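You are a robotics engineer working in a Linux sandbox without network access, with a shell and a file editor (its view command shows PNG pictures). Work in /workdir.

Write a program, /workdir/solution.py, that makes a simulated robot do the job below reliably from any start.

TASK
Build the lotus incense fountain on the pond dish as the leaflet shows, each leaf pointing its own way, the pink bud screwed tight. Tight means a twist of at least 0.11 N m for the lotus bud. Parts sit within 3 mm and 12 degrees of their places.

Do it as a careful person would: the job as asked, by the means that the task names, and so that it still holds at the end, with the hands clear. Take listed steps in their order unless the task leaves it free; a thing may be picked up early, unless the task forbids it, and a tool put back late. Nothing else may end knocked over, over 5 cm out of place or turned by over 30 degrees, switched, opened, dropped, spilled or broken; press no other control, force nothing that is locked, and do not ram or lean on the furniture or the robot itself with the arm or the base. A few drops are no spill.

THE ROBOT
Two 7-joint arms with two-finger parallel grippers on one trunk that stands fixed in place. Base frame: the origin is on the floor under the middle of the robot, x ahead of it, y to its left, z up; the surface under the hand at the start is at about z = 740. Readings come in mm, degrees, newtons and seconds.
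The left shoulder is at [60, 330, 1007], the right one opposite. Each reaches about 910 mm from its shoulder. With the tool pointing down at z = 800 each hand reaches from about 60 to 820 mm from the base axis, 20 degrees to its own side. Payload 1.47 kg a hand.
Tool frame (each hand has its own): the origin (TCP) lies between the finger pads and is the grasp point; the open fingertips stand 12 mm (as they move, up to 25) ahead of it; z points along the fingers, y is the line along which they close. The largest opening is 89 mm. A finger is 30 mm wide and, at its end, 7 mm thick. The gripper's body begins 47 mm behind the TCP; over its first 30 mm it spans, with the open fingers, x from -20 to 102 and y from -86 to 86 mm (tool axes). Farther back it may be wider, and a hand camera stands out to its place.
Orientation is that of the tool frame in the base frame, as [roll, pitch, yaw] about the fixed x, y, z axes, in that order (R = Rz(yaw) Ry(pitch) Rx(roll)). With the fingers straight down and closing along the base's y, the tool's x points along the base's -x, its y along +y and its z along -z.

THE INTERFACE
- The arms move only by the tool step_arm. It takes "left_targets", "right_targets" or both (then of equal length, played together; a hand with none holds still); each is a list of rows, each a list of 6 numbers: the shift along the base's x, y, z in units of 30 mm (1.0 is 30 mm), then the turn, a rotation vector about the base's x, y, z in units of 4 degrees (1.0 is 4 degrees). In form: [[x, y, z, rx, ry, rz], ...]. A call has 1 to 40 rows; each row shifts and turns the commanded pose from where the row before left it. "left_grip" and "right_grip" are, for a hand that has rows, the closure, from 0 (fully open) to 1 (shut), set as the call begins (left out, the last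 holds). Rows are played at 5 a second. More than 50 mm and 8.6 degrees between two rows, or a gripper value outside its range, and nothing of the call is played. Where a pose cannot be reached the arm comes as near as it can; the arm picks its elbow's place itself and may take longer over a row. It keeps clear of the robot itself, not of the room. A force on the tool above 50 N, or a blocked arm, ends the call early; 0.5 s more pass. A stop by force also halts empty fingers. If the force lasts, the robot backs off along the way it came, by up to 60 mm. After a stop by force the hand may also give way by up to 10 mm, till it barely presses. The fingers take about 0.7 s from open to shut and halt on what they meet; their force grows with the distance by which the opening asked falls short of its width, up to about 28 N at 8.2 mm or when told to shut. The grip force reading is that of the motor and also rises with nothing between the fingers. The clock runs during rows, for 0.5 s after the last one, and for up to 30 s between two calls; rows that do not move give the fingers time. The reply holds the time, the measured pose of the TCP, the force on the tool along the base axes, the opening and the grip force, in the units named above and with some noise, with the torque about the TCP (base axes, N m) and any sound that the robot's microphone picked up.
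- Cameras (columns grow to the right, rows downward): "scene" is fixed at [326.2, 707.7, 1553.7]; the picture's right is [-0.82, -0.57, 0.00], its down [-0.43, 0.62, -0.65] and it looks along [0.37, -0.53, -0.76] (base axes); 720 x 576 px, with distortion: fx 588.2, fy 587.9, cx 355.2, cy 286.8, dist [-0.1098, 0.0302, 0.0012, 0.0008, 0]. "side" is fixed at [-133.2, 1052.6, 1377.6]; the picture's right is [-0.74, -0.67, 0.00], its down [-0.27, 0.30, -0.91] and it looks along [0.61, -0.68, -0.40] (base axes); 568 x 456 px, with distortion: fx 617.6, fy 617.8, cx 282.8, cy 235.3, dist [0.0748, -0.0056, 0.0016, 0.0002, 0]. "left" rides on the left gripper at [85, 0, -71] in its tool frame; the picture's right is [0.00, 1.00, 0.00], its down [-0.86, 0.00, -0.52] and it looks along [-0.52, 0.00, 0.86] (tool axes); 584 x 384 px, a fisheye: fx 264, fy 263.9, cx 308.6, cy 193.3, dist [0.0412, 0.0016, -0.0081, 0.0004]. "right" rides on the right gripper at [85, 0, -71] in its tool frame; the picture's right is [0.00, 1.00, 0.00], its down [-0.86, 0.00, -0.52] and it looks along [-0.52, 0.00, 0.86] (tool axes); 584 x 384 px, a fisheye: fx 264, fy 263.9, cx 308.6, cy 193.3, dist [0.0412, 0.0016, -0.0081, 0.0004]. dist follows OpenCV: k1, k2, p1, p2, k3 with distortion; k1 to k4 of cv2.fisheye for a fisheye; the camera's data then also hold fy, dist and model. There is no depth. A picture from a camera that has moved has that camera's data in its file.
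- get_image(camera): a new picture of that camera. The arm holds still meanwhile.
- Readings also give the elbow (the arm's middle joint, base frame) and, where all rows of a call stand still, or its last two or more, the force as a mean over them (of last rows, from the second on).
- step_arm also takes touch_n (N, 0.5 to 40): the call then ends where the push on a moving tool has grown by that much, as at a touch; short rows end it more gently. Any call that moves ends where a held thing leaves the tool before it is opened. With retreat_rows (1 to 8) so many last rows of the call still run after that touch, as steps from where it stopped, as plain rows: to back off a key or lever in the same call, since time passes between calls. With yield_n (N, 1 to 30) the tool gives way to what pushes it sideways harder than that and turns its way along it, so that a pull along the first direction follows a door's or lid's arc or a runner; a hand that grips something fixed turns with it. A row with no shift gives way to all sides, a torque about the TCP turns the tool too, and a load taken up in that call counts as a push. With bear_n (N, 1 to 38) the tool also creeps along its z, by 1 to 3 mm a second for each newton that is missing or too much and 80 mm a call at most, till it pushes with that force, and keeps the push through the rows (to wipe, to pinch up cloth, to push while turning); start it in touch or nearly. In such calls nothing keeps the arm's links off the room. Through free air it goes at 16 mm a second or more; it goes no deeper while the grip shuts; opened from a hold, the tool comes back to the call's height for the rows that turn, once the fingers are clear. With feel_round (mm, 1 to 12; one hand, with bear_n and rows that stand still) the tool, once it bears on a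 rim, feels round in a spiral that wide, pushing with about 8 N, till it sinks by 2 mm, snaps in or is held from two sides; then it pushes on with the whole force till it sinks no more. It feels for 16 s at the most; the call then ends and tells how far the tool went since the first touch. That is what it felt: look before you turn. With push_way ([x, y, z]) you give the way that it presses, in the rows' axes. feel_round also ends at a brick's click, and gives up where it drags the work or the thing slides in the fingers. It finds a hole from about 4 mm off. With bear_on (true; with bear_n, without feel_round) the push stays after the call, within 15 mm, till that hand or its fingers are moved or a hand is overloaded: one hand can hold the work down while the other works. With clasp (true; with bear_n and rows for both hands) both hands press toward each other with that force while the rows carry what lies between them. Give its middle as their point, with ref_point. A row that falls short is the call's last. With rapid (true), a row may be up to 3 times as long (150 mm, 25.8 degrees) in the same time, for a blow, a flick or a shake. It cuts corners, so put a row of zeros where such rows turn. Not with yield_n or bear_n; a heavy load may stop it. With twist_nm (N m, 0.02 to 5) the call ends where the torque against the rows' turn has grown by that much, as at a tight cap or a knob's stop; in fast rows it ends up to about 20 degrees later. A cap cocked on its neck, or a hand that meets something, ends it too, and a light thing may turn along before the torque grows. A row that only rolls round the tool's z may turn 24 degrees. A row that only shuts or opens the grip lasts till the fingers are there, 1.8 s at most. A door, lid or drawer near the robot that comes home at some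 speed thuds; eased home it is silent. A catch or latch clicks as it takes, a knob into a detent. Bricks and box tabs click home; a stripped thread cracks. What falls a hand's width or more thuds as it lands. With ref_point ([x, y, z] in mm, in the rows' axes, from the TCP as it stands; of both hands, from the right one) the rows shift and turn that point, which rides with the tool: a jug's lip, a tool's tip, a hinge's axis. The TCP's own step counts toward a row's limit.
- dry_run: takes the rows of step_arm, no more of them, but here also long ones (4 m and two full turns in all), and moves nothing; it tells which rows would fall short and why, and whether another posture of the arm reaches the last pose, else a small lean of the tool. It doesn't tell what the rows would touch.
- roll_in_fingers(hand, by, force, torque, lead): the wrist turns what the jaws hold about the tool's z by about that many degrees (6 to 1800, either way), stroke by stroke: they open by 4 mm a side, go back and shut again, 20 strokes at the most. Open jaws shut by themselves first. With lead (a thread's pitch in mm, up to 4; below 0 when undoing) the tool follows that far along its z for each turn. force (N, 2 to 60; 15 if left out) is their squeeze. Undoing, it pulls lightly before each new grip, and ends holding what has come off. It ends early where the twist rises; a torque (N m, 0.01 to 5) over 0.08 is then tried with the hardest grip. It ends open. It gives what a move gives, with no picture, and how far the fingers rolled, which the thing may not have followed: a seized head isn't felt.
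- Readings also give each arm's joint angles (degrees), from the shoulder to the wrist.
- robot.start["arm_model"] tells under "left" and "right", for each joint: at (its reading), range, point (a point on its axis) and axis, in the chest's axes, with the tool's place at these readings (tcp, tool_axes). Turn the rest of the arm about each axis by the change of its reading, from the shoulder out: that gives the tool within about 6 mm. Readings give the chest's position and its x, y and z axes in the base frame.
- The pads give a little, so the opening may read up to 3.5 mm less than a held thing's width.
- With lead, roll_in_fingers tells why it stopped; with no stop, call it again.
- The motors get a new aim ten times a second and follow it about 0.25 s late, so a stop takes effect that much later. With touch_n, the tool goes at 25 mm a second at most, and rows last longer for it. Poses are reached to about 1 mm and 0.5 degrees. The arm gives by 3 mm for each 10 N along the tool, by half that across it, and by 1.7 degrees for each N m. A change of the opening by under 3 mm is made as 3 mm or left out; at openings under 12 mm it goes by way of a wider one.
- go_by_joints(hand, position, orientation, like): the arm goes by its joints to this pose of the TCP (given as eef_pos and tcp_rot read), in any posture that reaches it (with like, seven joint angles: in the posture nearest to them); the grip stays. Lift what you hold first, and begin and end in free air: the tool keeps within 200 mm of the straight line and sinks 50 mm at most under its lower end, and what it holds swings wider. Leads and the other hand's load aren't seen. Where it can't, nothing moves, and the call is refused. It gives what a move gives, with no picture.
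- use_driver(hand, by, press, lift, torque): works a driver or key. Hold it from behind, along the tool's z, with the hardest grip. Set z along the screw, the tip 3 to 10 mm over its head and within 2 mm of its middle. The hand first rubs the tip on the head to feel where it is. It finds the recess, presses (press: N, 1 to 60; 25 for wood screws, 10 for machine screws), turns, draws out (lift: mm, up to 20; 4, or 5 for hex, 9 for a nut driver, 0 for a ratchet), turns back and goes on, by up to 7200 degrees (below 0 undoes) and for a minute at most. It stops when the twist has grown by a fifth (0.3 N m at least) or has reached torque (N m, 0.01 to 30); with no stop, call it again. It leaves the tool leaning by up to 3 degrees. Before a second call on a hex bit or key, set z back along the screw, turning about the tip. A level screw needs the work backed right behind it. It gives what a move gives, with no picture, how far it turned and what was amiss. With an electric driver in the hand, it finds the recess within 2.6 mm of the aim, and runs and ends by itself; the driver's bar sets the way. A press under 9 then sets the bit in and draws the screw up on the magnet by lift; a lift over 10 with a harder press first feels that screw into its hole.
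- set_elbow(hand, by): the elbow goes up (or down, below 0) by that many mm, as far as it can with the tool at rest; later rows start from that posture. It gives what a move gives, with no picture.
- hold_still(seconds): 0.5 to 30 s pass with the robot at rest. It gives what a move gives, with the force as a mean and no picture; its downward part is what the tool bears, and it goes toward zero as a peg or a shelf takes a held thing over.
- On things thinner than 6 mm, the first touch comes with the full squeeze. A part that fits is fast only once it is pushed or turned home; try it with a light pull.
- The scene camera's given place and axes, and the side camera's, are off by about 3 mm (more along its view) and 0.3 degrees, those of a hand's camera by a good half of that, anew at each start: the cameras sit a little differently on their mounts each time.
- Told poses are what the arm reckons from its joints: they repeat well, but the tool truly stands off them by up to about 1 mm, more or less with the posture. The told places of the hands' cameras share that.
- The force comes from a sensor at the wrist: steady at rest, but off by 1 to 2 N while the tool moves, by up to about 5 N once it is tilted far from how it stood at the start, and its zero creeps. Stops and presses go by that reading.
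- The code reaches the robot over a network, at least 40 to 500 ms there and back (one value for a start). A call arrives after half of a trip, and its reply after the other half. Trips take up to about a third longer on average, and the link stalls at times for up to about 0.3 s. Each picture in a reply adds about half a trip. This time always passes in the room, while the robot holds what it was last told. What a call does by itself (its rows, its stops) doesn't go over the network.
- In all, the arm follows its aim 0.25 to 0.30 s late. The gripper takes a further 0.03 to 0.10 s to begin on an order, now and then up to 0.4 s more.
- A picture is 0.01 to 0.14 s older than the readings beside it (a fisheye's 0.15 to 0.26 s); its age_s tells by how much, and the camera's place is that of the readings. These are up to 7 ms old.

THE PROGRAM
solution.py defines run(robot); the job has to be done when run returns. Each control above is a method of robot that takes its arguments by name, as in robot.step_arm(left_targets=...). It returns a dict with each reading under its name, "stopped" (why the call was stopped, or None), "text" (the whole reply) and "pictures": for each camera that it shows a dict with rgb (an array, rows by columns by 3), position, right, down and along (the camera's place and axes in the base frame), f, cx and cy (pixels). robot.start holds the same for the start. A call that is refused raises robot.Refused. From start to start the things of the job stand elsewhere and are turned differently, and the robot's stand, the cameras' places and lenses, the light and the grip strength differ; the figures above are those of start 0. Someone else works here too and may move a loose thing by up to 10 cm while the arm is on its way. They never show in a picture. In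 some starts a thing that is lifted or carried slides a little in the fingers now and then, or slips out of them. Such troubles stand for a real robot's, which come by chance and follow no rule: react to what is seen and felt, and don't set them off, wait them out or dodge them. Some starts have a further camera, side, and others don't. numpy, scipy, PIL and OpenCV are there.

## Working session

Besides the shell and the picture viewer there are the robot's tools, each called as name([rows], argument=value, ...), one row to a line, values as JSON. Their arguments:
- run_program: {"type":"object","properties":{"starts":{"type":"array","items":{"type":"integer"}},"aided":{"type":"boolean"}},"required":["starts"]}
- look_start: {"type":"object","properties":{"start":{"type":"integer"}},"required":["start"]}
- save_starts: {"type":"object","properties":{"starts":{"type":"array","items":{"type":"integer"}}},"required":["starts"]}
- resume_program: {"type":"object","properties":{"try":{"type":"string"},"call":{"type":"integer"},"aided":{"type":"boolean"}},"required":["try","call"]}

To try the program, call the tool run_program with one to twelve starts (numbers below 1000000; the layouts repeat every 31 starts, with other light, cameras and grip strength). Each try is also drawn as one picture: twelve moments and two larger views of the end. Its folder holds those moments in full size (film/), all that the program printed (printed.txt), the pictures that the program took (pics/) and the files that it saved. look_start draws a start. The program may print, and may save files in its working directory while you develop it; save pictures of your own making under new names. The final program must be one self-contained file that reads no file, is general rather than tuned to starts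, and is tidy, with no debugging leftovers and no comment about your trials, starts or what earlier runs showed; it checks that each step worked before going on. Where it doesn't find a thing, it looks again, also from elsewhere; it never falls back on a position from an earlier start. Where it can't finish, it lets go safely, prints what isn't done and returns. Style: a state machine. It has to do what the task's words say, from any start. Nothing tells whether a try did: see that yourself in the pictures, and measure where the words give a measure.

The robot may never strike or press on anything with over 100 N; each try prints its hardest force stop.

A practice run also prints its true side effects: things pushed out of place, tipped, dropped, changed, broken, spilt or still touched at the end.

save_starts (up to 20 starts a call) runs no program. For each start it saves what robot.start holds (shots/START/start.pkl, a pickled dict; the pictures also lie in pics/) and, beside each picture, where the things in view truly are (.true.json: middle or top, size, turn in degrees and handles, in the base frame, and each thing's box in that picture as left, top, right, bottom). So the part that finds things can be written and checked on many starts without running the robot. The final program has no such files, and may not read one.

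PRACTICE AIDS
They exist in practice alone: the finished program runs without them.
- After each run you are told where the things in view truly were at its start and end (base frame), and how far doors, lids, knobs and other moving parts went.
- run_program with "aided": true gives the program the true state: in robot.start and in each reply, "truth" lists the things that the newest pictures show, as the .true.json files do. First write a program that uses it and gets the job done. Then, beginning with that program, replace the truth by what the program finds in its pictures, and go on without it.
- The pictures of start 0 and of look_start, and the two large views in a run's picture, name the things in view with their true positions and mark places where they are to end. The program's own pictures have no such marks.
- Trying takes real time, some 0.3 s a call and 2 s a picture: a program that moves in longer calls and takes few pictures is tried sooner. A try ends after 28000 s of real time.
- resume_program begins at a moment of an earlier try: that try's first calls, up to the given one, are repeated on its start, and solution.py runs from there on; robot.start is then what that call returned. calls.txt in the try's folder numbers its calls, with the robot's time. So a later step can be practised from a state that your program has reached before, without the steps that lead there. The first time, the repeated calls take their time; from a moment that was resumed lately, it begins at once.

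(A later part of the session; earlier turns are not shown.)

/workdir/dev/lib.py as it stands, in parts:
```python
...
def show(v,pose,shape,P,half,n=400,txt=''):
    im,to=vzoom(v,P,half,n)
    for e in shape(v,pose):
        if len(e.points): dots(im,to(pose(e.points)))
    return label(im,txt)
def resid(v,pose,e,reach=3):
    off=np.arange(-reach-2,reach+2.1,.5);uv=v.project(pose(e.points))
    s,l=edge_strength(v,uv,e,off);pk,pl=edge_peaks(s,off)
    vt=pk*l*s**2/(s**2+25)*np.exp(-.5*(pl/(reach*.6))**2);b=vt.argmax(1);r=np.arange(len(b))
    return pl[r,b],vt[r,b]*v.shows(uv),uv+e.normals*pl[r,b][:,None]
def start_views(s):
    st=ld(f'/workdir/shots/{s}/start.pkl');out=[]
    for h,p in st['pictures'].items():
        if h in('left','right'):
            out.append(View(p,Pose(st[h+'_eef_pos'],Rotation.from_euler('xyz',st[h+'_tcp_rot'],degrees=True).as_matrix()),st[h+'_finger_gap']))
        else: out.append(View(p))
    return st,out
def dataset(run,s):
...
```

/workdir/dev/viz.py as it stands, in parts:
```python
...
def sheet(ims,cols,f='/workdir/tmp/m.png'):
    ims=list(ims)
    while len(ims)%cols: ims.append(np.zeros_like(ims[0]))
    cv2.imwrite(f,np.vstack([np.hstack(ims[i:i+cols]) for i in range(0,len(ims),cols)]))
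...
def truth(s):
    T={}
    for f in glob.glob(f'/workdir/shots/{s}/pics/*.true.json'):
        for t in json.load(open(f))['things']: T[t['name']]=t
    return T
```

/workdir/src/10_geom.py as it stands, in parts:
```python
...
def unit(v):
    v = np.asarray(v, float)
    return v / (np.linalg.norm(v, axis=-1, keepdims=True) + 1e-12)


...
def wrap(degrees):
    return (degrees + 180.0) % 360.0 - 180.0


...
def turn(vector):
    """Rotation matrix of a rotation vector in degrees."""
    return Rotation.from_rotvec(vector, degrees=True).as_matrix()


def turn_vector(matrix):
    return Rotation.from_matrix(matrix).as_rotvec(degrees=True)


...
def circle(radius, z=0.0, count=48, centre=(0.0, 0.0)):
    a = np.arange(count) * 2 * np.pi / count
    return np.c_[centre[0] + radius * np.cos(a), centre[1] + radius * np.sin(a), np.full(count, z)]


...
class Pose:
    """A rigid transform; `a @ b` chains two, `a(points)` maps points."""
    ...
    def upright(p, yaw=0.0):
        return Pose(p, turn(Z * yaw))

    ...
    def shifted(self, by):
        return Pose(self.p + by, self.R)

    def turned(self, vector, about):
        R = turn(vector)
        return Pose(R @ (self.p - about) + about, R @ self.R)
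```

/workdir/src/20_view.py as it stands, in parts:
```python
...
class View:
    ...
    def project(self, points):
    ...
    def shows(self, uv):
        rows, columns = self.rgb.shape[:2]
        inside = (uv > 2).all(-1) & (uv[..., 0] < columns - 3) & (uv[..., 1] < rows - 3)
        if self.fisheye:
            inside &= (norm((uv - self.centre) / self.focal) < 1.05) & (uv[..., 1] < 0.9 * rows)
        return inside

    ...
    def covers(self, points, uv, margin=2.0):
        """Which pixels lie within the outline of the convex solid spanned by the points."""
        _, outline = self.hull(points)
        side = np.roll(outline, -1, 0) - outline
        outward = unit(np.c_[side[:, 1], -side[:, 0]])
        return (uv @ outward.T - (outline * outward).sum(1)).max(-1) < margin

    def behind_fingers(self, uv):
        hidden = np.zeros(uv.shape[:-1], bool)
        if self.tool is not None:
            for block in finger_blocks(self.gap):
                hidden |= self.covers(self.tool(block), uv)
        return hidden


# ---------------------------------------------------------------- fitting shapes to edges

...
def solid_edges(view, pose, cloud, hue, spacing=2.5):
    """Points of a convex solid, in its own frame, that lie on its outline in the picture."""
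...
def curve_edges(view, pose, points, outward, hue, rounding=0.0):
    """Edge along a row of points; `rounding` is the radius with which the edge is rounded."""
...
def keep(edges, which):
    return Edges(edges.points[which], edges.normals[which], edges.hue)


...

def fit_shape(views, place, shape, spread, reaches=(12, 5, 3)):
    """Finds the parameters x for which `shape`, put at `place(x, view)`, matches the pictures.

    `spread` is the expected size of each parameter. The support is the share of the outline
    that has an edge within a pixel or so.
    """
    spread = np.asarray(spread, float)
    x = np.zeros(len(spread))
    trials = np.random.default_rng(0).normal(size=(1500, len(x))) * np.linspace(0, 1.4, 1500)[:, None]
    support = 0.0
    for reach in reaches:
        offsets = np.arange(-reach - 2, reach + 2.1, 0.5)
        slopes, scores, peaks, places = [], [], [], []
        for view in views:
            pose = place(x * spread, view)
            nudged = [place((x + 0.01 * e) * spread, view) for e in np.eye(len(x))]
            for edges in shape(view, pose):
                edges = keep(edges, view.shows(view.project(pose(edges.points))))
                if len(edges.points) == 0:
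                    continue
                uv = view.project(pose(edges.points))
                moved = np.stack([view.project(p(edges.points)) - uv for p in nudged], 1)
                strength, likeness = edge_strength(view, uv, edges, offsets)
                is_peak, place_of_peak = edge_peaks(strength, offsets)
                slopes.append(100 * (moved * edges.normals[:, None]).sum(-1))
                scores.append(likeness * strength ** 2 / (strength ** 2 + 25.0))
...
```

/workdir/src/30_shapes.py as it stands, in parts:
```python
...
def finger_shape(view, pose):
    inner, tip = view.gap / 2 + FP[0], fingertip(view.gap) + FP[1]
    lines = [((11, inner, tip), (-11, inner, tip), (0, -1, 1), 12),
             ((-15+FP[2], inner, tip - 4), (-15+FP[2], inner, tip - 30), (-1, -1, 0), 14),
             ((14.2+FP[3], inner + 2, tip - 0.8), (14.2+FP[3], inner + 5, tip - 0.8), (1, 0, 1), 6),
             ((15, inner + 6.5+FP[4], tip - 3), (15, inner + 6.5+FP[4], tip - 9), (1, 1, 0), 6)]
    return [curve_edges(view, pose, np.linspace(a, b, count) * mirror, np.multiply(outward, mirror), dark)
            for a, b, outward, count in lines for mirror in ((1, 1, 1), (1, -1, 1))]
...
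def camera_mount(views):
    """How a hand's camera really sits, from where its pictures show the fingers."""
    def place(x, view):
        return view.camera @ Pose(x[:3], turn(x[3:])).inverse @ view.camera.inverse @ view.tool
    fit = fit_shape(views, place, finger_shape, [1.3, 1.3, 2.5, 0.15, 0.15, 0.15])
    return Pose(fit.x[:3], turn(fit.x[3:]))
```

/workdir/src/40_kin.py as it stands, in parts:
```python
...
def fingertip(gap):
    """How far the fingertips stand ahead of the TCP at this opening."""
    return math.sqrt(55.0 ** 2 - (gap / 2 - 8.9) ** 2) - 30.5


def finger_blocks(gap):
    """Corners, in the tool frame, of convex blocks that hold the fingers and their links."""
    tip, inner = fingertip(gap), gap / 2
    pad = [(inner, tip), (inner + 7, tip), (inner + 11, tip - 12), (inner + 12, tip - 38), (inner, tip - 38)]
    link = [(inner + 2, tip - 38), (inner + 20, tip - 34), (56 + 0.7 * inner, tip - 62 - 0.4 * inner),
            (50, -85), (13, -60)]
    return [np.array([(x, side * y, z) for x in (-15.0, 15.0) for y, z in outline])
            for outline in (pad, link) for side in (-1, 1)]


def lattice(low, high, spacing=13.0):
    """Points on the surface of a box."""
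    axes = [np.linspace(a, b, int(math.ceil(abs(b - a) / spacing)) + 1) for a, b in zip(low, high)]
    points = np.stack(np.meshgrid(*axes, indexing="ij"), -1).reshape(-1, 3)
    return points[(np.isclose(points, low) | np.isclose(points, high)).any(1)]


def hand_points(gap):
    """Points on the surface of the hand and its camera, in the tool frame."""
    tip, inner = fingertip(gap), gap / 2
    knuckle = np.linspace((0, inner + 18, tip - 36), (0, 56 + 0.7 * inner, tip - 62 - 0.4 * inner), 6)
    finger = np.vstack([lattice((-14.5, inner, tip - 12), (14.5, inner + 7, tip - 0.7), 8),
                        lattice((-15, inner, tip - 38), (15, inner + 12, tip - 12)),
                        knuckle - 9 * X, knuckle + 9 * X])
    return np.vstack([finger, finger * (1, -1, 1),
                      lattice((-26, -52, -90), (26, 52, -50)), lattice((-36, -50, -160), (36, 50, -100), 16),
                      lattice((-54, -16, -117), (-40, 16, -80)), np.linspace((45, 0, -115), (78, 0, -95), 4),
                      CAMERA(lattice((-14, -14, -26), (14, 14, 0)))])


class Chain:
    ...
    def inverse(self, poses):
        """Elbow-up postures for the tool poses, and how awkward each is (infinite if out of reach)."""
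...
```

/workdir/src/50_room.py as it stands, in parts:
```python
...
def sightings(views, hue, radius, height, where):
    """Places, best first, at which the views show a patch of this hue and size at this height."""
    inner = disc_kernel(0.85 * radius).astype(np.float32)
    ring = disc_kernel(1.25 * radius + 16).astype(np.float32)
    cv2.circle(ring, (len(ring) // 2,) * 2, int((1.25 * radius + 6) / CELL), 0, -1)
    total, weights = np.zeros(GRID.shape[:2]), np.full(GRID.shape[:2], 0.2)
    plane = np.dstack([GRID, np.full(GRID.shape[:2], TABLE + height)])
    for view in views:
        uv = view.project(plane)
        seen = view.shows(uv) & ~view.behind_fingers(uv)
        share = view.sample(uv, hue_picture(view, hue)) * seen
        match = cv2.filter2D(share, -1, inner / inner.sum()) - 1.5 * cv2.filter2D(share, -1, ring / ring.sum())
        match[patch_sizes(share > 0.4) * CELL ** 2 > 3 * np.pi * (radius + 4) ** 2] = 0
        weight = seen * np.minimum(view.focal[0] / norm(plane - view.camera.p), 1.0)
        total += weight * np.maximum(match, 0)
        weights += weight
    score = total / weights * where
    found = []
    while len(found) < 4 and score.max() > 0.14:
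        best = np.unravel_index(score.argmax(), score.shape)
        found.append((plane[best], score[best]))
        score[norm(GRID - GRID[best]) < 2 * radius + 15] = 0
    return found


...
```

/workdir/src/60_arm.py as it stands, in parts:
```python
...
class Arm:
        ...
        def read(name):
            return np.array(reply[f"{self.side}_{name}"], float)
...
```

View /workdir/tmp/m.png

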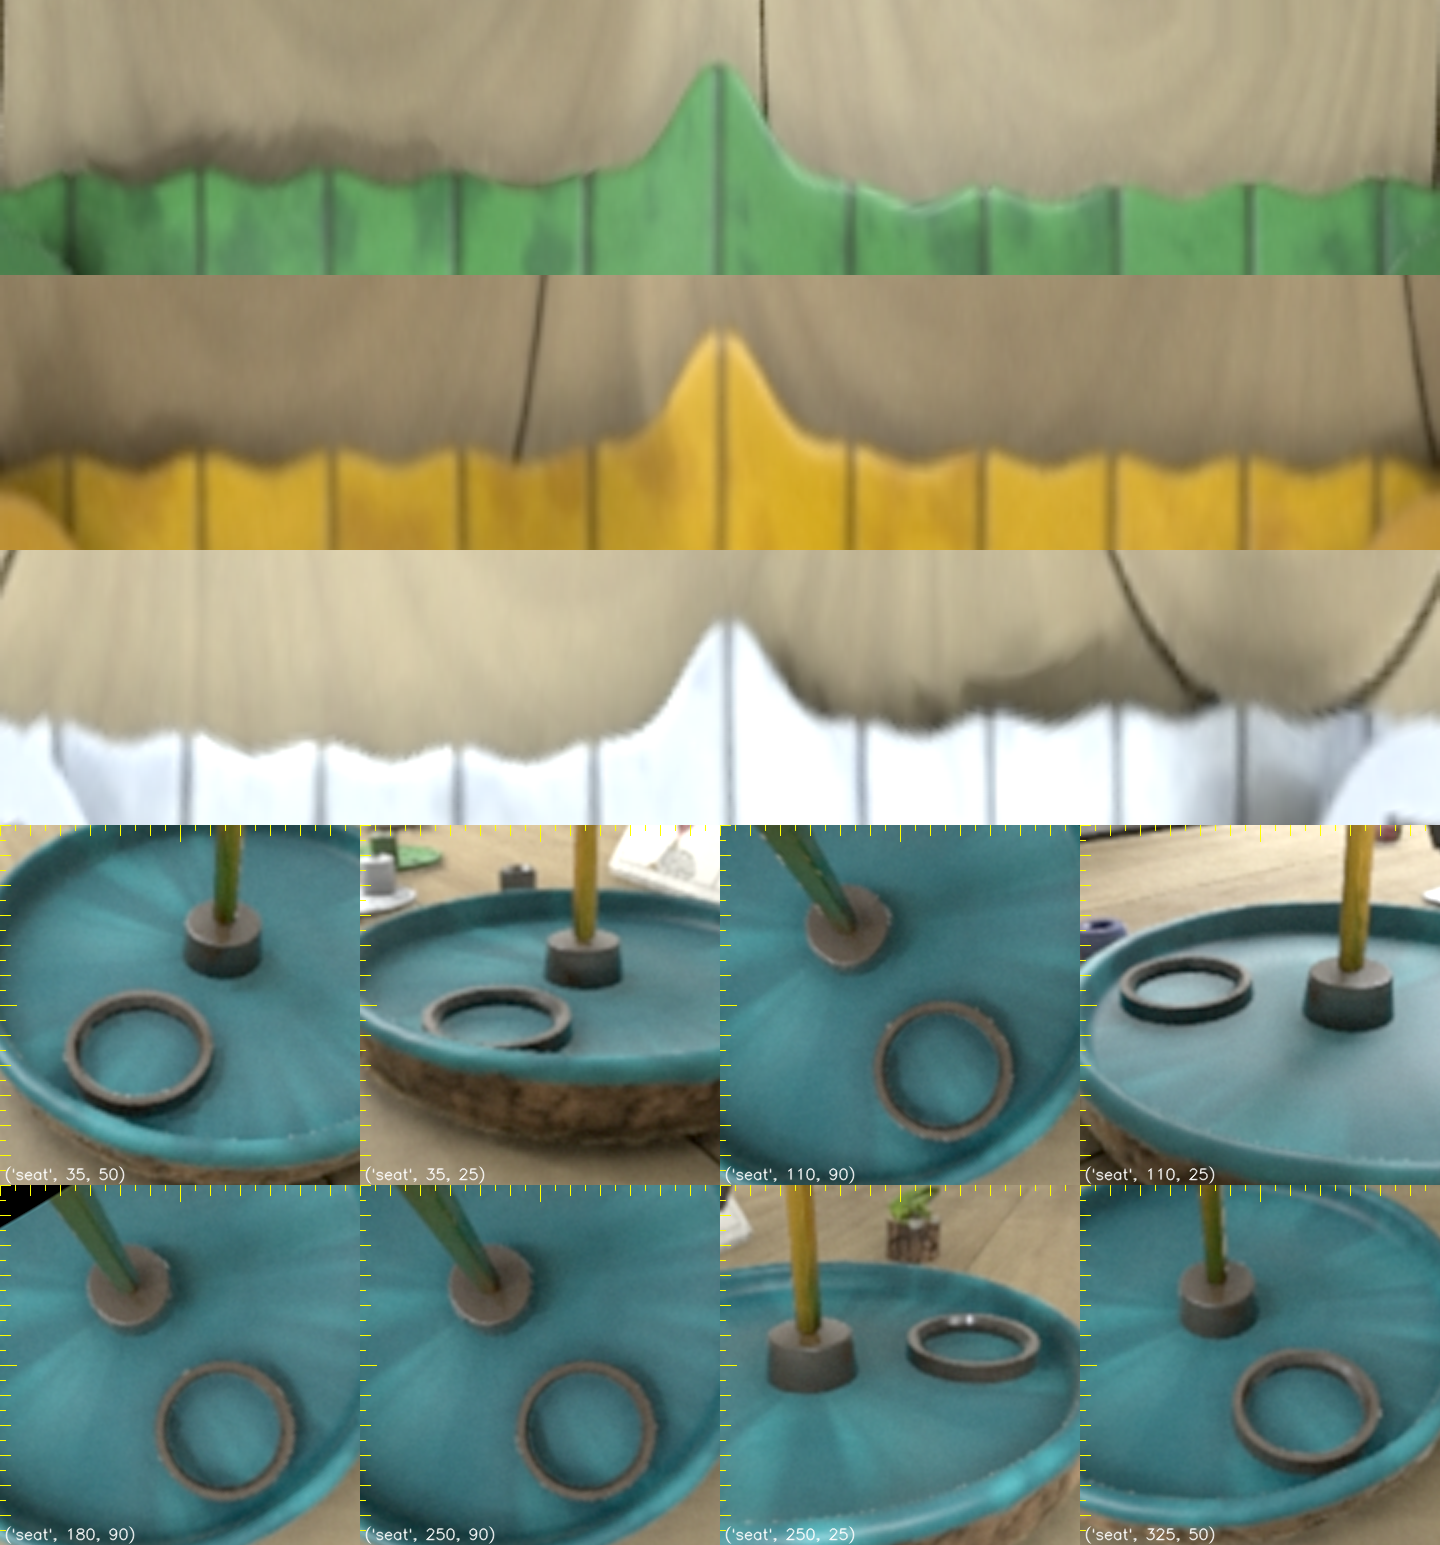

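```bash
cd /workdir; python3 - <<'E'
s=open('src/20_view.py').read()
a=s.index('    def behind_fingers');b=s.index('# ---------------------------------------------------------------- fitting')
s=s[:a]+'''    def sees(self, points):
        """Which points are in the picture and not hidden by the camera's own fingers."""
        uv = self.project(points)
        seen = self.shows(uv)
        if self.tool is not None:
            for block in link_blocks(self.gap):
                seen &= ~self.covers(self.tool(block), uv)
            eye = self.tool.inverse(self.camera.p)
            ray = self.tool.inverse(points) - eye + 1e-9
            tip, inner = fingertip(self.gap), self.gap / 2
            for side in (-1, 1):
                a = ((-16, side * (inner - 0.7), tip - 40) - eye) / ray
                b = ((16, side * (inner + 11), tip + 1) - eye) / ray
                seen &= np.minimum(a, b).max(-1) > np.minimum(np.maximum(a, b).min(-1), 1)
        return seen


'''+s[b:]
s=s.replace("view.shows(view.project(pose(edges.points)))","view.sees(pose(edges.points))")
open('src/20_view.py','w').write(s)
s=open('src/50_room.py').read()
s=s.replace("seen = view.shows(uv) & ~view.behind_fingers(uv)","seen = view.sees(plane)")
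open('src/50_room.py','w').write(s)
s=open('src/40_kin.py').read()
a=s.index('def finger_blocks');b=s.index('def lattice')
s=s[:a]+'''def knuckle(gap):
    """The outermost point (y, z) of a finger's linkage."""
    return 56 + 0.35 * gap, fingertip(gap) - 62 - 0.2 * gap


def link_blocks(gap):
    """Corners, in the tool frame, of two convex blocks that hold the fingers' linkages."""
    tip, inner = fingertip(gap), gap / 2
    outline = [(inner + 2, tip - 38), (inner + 20, tip - 34), knuckle(gap), (50, -85), (13, -60)]
    return [np.array([(x, side * y, z) for x in (-15.0, 15.0) for y, z in outline]) for side in (-1, 1)]


'''+s[b:]
s=s.replace("knuckle = np.linspace((0, inner + 18, tip - 36), (0, 56 + 0.7 * inner, tip - 62 - 0.4 * inner), 6)","link = np.linspace((0, inner + 18, tip - 36), (0, *knuckle(gap)), 6)").replace("knuckle - 9 * X, knuckle + 9 * X","link - 9 * X, link + 9 * X")
open('src/40_kin.py','w').write(s)
E
cat >> src/30_shapes.py <<'E'
def lathe(profile, centre=(0.0, 0.0)):
    return np.vstack([circle(radius, z, 64, centre) for radius, z in profile])


def balls(*spheres):
    """Points on spheres (x, y, z, radius), which together span one convex solid."""
    k = np.arange(150)
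    z = 1 - (2 * k + 1) / 150
    surface = np.c_[np.sqrt(1 - z * z) * np.cos(2.39996 * k), np.sqrt(1 - z * z) * np.sin(2.39996 * k), z]
    return np.vstack([np.array(sphere[:3]) + sphere[3] * surface for sphere in spheres])


class Solids:
    """A shape made of convex solids, each given as (points, hue); calling it gives its outline."""

    def __init__(self, *solids):
        self.solids = solids
        self.points = np.vstack([cloud for cloud, _ in solids])

    def __call__(self, view, pose):
        outline = []
        for cloud, hue in self.solids:
            edges = solid_edges(view, pose, cloud, hue)
            for other, _ in self.solids:
                if other is not cloud and len(edges.points):
                    edges = keep(edges, ~view.covers(pose(other), view.project(pose(edges.points)), 1.0))
            outline.append(edges)
        return outline


class Leaf:
    """A scalloped blade that points along x, with an upright hub that has a square hole."""

    def __init__(self, radius, middle, rim_height, hue, P):
        def rim(a):
            r = radius * (1 + P['A'] * np.exp(-(a / P['w']) ** 2) - P['B'] * np.abs(np.sin(5.5 * a)))
            return np.c_[middle + r * np.cos(a), r * np.sin(a), rim_height + P['zt']*np.exp(-(a / P['wz']) ** 2)+P['zc']*np.cos(a)]
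        self.P=P
        self.rim = rim(np.linspace(-np.pi, np.pi, 132, endpoint=False) + np.pi / 132)
        self.outward = unit(self.rim - (middle, 0, rim_height))
        self.hub = lathe([(P['hr'], 7), (P['hr'], P['hh']-P['hc']), (P['hr']-P['hc'], P['hh'])])
        self.crown = circle(P['cr'], P['hh']-.3)
        side = np.linspace((P['hole'], -2.5, P['hh']), (P['hole'], 2.5, P['hh']), 5)
        self.hole = [side @ turn(Z * angle) for angle in (0, 90, 180, 270)]
        self.hue = hue
        self.solids = [(self.rim, hue), (self.hub, hue)]
        self.points = np.vstack([self.rim, self.hub, circle(0.6 * radius, centre=(middle, 0))])

    def __call__(self, view, pose):
        sight = unit(pose.inverse(view.camera.p) - 27 * Z)
        rim = curve_edges(view, pose, self.rim, self.outward, self.hue, self.P['round'])
        crown = curve_edges(view, pose, self.crown, self.crown * (1, 1, 0), None)
        hub = solid_edges(view, pose, self.hub, None)
        outline = [keep(rim, ~view.covers(pose(self.hub), view.project(pose(rim.points)))),
                   keep(hub, hub.points[:, 2] > 10), keep(crown, self.crown[:, :2] @ sight[:2] > 1)]
        if sight[2] > 0.5:
            outline += [curve_edges(view, pose, side, side * (1, 1, 0), None) for side in self.hole]
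        return outline


E
cat > dev/ba.py <<'E'
import lib
from lib import *
from scipy.spatial import cKDTree
DATA={}
for s in (4,7,23): DATA[s]=dataset('007',s)[0]
def ba(P,free,build,objs,iters=6,mounts=True,kin=0.3,tilt=0.0,zsig=.3):
    """objs: list of dict(kind,pose,views)"""
    mk=sorted({(v.s,v.side) for o in objs for v in o['views']});MO={k:np.zeros(6) for k in mk};P0=dict(P)
    for o in objs:
        o['x']=np.zeros(6)
        for v in o['views']: v.k=np.zeros(3)
    def place(o,v,x,m,k):
        p=o['pose'].turned(x[3:],o['pose'].p).shifted(x[:3]+k)
        return v.camera@Pose(m[:3],turn(m[3:])).inverse@v.camera.inverse@p
    keys=list(free);nv=sum(len(o['views']) for o in objs)
    N=len(keys)+6*len(mk)+6*len(objs)+3*nv
    for it in range(iters):
        A=np.zeros((N,N));b=np.zeros(N);S=build(P);Sd=[build({**P,k:P[k]+free[k]*.03}) for k in keys];vi=0;res=[]
        for oi,o in enumerate(objs):
            for v in o['views']:
                m=MO[v.s,v.side];pose=place(o,v,o['x'],m,v.k)
                E=[keep(e,v.sees(pose(e.points))) for e in S[o['kind']](v,pose)];E=[e for e in E if len(e.points)]
                cols=np.r_[np.arange(len(keys)),len(keys)+6*len(mk)+6*oi+np.arange(6),len(keys)+6*mk.index((v.s,v.side))+np.arange(6),N-3*nv+3*vi+np.arange(3)];vi+=1
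                if not E: continue
                rr=[resid(v,pose,e,5 if it<iters//2 else 2) for e in E];r=np.concatenate([x[0] for x in rr]);w=np.concatenate([x[1] for x in rr])
                Q=np.vstack([e.points for e in E]);n=np.vstack([e.normals for e in E]);uv=v.project(pose(Q));J=[]
                for k,s in zip(keys,Sd):
                    E2=s[o['kind']](v,pose);u2=v.project(pose(np.vstack([e.points for e in E2])));n2=np.vstack([e.normals for e in E2])
                    d,j=cKDTree(np.c_[u2,n2]).query(np.c_[uv,n]);J.append(((u2[j]-uv)*unit(n+n2[j])).sum(1)*(d<1.5)/(free[k]*.03))
                z=np.r_[o['x'],m,v.k]
                for e in np.eye(15):
                    y=z+.01*e;J.append(((v.project(place(o,v,y[:6],y[6:12],y[12:])(Q))-uv)*n).sum(1)*100)
                J=np.array(J).T;A[np.ix_(cols,cols)]+=J.T*w@J;b[cols]+=J.T@(w*r);res.append(np.abs(r))
        cur=np.r_[[P[k]-P0[k] for k in keys],np.concatenate([MO[k] for k in mk]),np.concatenate([o['x'] for o in objs]),np.concatenate([v.k for o in objs for v in o['views']])]
        sig=np.r_[[free[k]*3 for k in keys],np.tile([2,2,2,.3,.3,.3],len(mk))*(1 if mounts else 1e-4),np.tile([5,5,zsig,tilt+1e-4,tilt+1e-4,5],len(objs)),np.full(3*nv,kin)]
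        d=np.linalg.solve(A+np.diag(1/sig**2),b-cur/sig**2);i=len(keys)
        for k,x in zip(keys,d): P[k]+=x
        for k in mk: MO[k]+=d[i:i+6];i+=6
        for o in objs: o['x']+=d[i:i+6];i+=6
        for o in objs:
            for v in o['views']: v.k+=d[i:i+3];i+=3
    print('median res',np.median(np.concatenate(res)),'kin',np.std([v.k for o in objs for v in o['views']],0))
    print({k:round(float(P[k]),3) for k in keys})
    for o in objs: o['poses']=[place(o,v,o['x'],MO[v.s,v.side],v.k) for v in o['views']]
    return MO
def flat(pose): return lambda x,v: pose.turned(Z*x[3],pose.p).shifted(x[:3])
E
cat > dev/ba_leaf.py <<'E'
from ba import *
P=dict(A=.25,w=.22,B=.03,zt=0,wz=.3,zc=0,hr=11,hh=27,hc=.6,cr=10.7,hole=3.75,round=1.2,Rg=47,Ry=39,Rw=32,mg=27,my=23,mw=19,zg=9,zy=9,zw=9)
free=dict(A=.02,w=.02,B=.01,zt=1,wz=.05,zc=1,hr=1,hh=.5,hc=.5,cr=1,hole=.5,round=.5,Rg=1,Ry=1,Rw=1,mg=1,my=1,mw=1,zg=1,zy=1,zw=1)
build=lambda P:{k:Leaf(P['R'+k],P['m'+k],P['z'+k],h,P) for k,h in zip('gyw',(green,yellow,white))}
objs=[];S=build(P)
for s in DATA:
    T=truth(s)
    for n in('green lotus leaf','yellow lotus leaf','white lotus leaf'):
        t=T[n];k=n[0]
        if s==7 and k=='g':t=dict(centre=[479,180],yaw=-123)
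        pose=Pose.upright(np.r_[t['centre'][:2],740],t['yaw'])@Pose((-P['m'+k]-P['R'+k]/8,0,0))
        vs=[v for v in DATA[s] if v.tag[0]==n and fit_shape([v],flat(pose),S[k],[2,2,1,2]).support>.5]
        f=fit_shape(vs,flat(pose),S[k],[2,2,.3,2]);objs.append(dict(kind=k,pose=f.pose,views=vs,t=t,s=s))
MO=ba(P,free,build,objs)
for k in MO:print(k,MO[k])
print(np.mean(list(MO.values()),0))
S=build(P);ims=[]
for o in objs:
    k=o['kind'];p=o['pose'].turned(o['x'][3:],o['pose'].p).shifted(o['x'][:3]);xs=S[k].rim[:,0]
    print(o['s'],k,len(o['views']),p([(xs.max()+xs.min())/2,0,0])-np.r_[o['t']['centre'][:2],740],round(wrap(p.yaw-o['t']['yaw']),2))
for o in objs[:3]:
    for v,p in list(zip(o['views'],o['poses']))[::4][:4]: ims.append(show(v,p,S[o['kind']],p([25,0,10]),55,360))
sheet(ims,4)
E
cd dev; time python3 ba_leaf.py
```

```text
median res 0.27966663986444473 kin [0.36 0.35 0.21]
{'A': 0.237, 'w': 0.299, 'B': 0.037, 'zt': -0.077, 'wz': 0.303, 'zc': 0.018, 'hr': 10.393, 'hh': 29.671, 'hc': 0.577, 'cr': 10.424, 'hole': 3.828, 'round': 0.943, 'Rg': 48.636, 'Ry': 40.331, 'Rw': 33.162, 'mg': 26.123, 'my': 21.578, 'mw': 17.958, 'zg': 8.776, 'zy': 8.62, 'zw': 9.079}
(4, 'left') [ 1.26  0.23 -1.65 -0.16  0.04 -0.03]
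(4, 'right') [-0.24  1.17 -3.32 -0.19  0.01  0.19]
(7, 'left') [ 1.2   0.35  1.09 -0.14  0.11 -0.04]
(7, 'right') [ 0.04  0.3   2.84 -0.28  0.7   0.15]
(23, 'left') [ 0.89  0.64 -0.38 -0.02  0.28 -0.19]
(23, 'right') [ 1.11  0.55 -3.75  0.09  0.22 -0.12]
[ 0.71  0.54 -0.86 -0.12  0.23 -0.01]
4 g 14 [ 0.13 -0.34 -1.77] 0.09
4 y 14 [-0.59 -0.15 -3.36] -0.12
4 w 15 [ 0.5  -0.32 -1.82] -0.52
7 g 15 [ 0.37 -0.63 -2.24] 0.33
7 y 13 [-0.2  -1.14 -2.24] 0.71
7 w 14 [ 0.08  0.5  -2.24] -0.18
23 g 15 [ 0.43  0.26 -2.38] -0.53
23 y 14 [ 0.69  0.11 -2.36] 0.06
23 w 12 [-0.65  0.39 -2.16] 0.31
real	0m22.271s
user	0m25.901s
sys	0m0.699s
```

View /workdir/tmp/m.png

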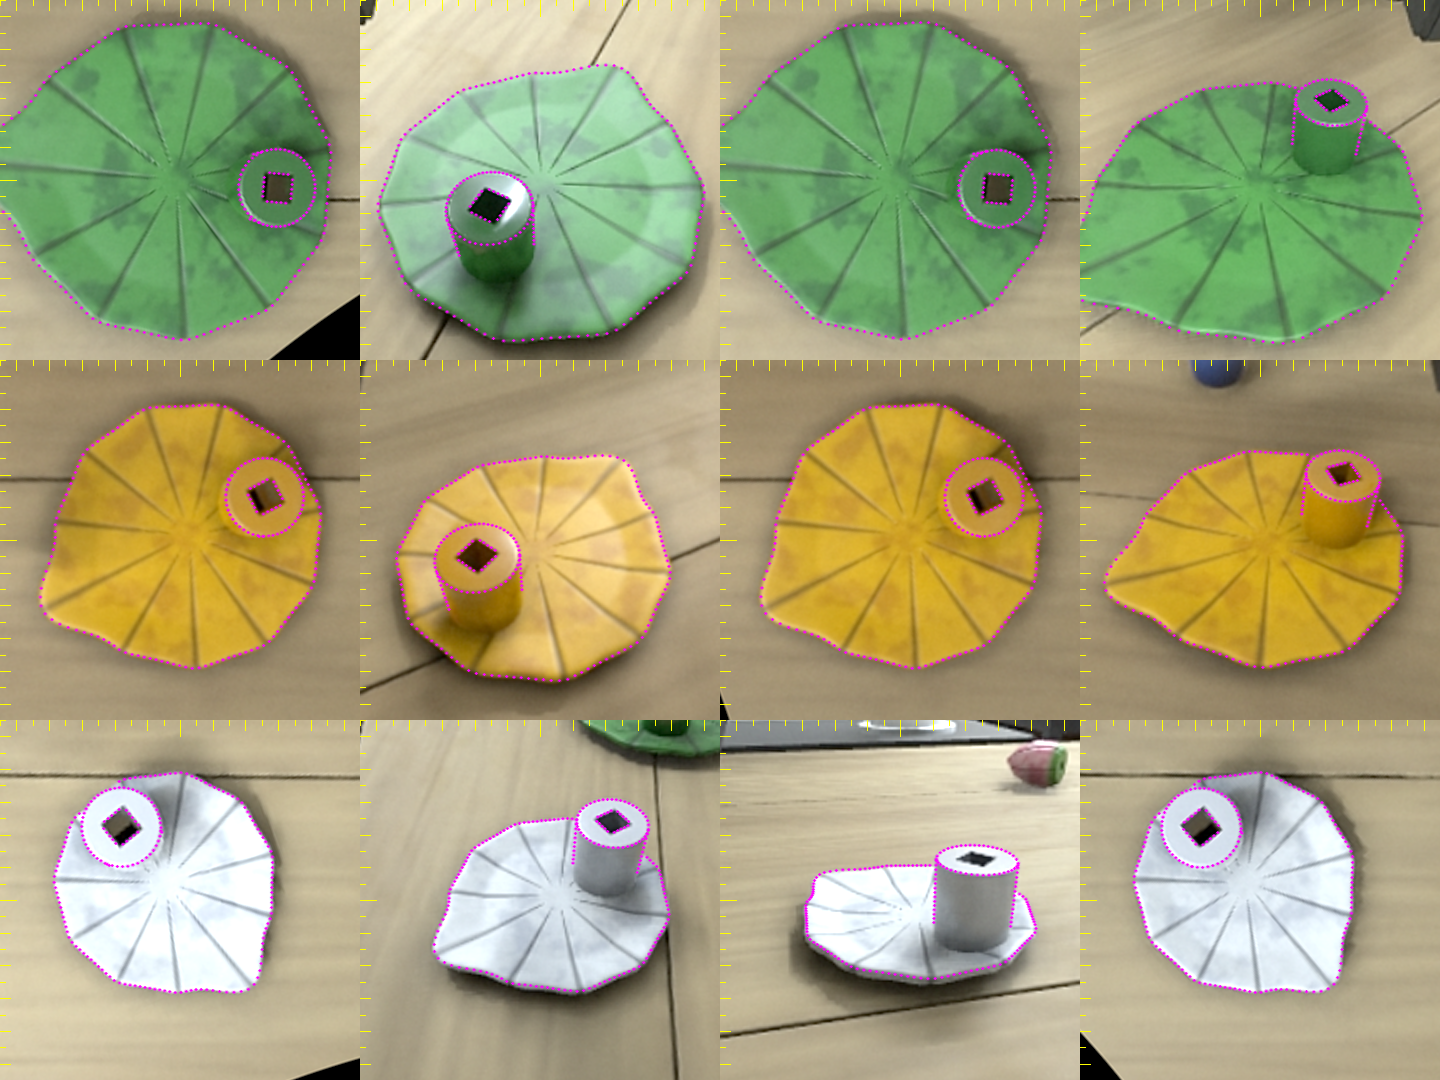

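```bash
cd /workdir; python3 - <<'E'
s=open('src/20_view.py').read()
s=s.replace("edges = keep(edges, view.sees(pose(edges.points)))","edges = keep(edges, view.sees(pose(edges.points), past_fingers))")
s=s.replace("spread, reaches=(12, 5, 3)):","spread, reaches=(12, 5, 3), past_fingers=True):")
s=s.replace("def sees(self, points):","def sees(self, points, past_fingers=True):").replace("""        if self.tool is not None:
            for block in link""","""        if past_fingers and self.tool is not None:
            for block in link""")
open('src/20_view.py','w').write(s)
s=open('src/30_shapes.py').read()
s=s.replace("0.15, 0.15, 0.15])","0.15, 0.15, 0.15], past_fingers=False)")
open('src/30_shapes.py','w').write(s)
s=open('dev/ba.py').read()
s=s.replace("v.sees(pose(e.points))","v.sees(pose(e.points),o['kind']!='F')")
s=s.replace("np.tile([5,5,zsig,tilt+1e-4,tilt+1e-4,5],len(objs)),np.full(3*nv,kin)]","np.concatenate([[5,5,zsig,tilt+1e-4,tilt+1e-4,5] if o['kind']!='F' else [1e-4]*6 for o in objs]),np.concatenate([[kin if o['kind']!='F' else 1e-4]*3*len(o['views']) for o in objs])]")
open('dev/ba.py','w').write(s)
s=open('dev/ba_leaf.py').read()
s=s.replace("A=.25,w=.22,B=.03","f0=0,f1=0,f2=0,f3=0,f4=0,A=.24,w=.22,B=.03").replace("free=dict(","free=dict(f0=1,f1=1,f2=1,f3=1,f4=1,").replace("zt=1,wz=.05,zc=1,","").replace("zg=9,zy=9,zw=9","zg=6.5,zy=6.5,zw=6.5").replace("hr=11","hr=10.5").replace("mg=27,my=23,mw=19","mg=26.3,my=22,mw=18")
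s=s.replace("objs=[];","""import copy
def fs(P):
    def f(v,p):
        lib.FP=np.array([P[f'f{i}'] for i in range(5)]);return finger_shape(v,p)
    return f
b0=build;build=lambda P:{**b0(P),'F':fs(P)}
objs=[];""").replace("MO=ba(P,free,build,objs)","""fo=[dict(kind='F',pose=v.tool,views=[copy.copy(v)]) for s in DATA for v in DATA[s] if v.tag[-1]==90 and v.tag[0] in('lotus bud','pond frog')]
MO=ba(P,free,build,objs+fo,iters=10)""")
s+='''
lib.FP=np.array([P[f'f{i}'] for i in range(5)]);xs=[]
for s in range(31):
    for v in start_views(s)[1][1:3]: m=camera_mount([v]);xs.append(np.r_[m.p,turn_vector(m.R)])
print(np.mean(xs,0),np.std(xs,0))
'''
open('dev/ba_leaf.py','w').write(s)
E
cd dev; time python3 ba_leaf.py
```

```text
median res 0.2424706518650055 kin [0.17 0.21 0.14]
{'f0': 0.877, 'f1': -0.306, 'f2': -1.205, 'f3': 0.223, 'f4': 0.31, 'A': 0.236, 'w': 0.299, 'B': 0.037, 'hr': 10.357, 'hh': 26.668, 'hc': 0.487, 'cr': 10.378, 'hole': 3.823, 'round': 1.004, 'Rg': 48.453, 'Ry': 40.431, 'Rw': 32.997, 'mg': 26.056, 'my': 21.739, 'mw': 17.907, 'zg': 5.829, 'zy': 5.494, 'zw': 6.157}
(4, 'left') [ 0.28 -0.35 -2.09 -0.1  -0.07  0.09]
(4, 'right') [-0.03 -0.22 -2.32 -0.02  0.04  0.08]
(7, 'left') [ 0.15 -0.37 -2.16 -0.05 -0.01  0.07]
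(7, 'right') [-0.44  0.01 -2.27  0.13  0.25  0.06]
(23, 'left') [-0.52 -0.16 -2.28  0.05  0.24 -0.04]
(23, 'right') [-0.29  0.07 -2.22  0.15  0.16  0.02]
[-0.14 -0.17 -2.22  0.03  0.1   0.05]
4 g 14 [ 0.13 -0.35  0.97] -0.04
4 y 15 [-0.61 -0.14  0.37] -0.07
4 w 15 [ 0.51 -0.31  0.93] -0.63
7 g 15 [ 0.25 -0.39  0.52] 0.23
7 y 14 [ 1.09 -0.47  0.97] 0.51
7 w 14 [0.09 0.47 0.65] -0.28
23 g 15 [0.42 0.26 0.62] -0.51
23 y 15 [0.7  0.08 0.83] 0.07
23 w 12 [-0.68  0.39  0.9 ] 0.33
[ 0.39  1.   -0.77 -0.03  0.03  0.02] [1.01 1.06 2.4  0.03 0.03 0.1 ]
real	0m43.309s
user	0m48.512s
sys	0m0.676s
```

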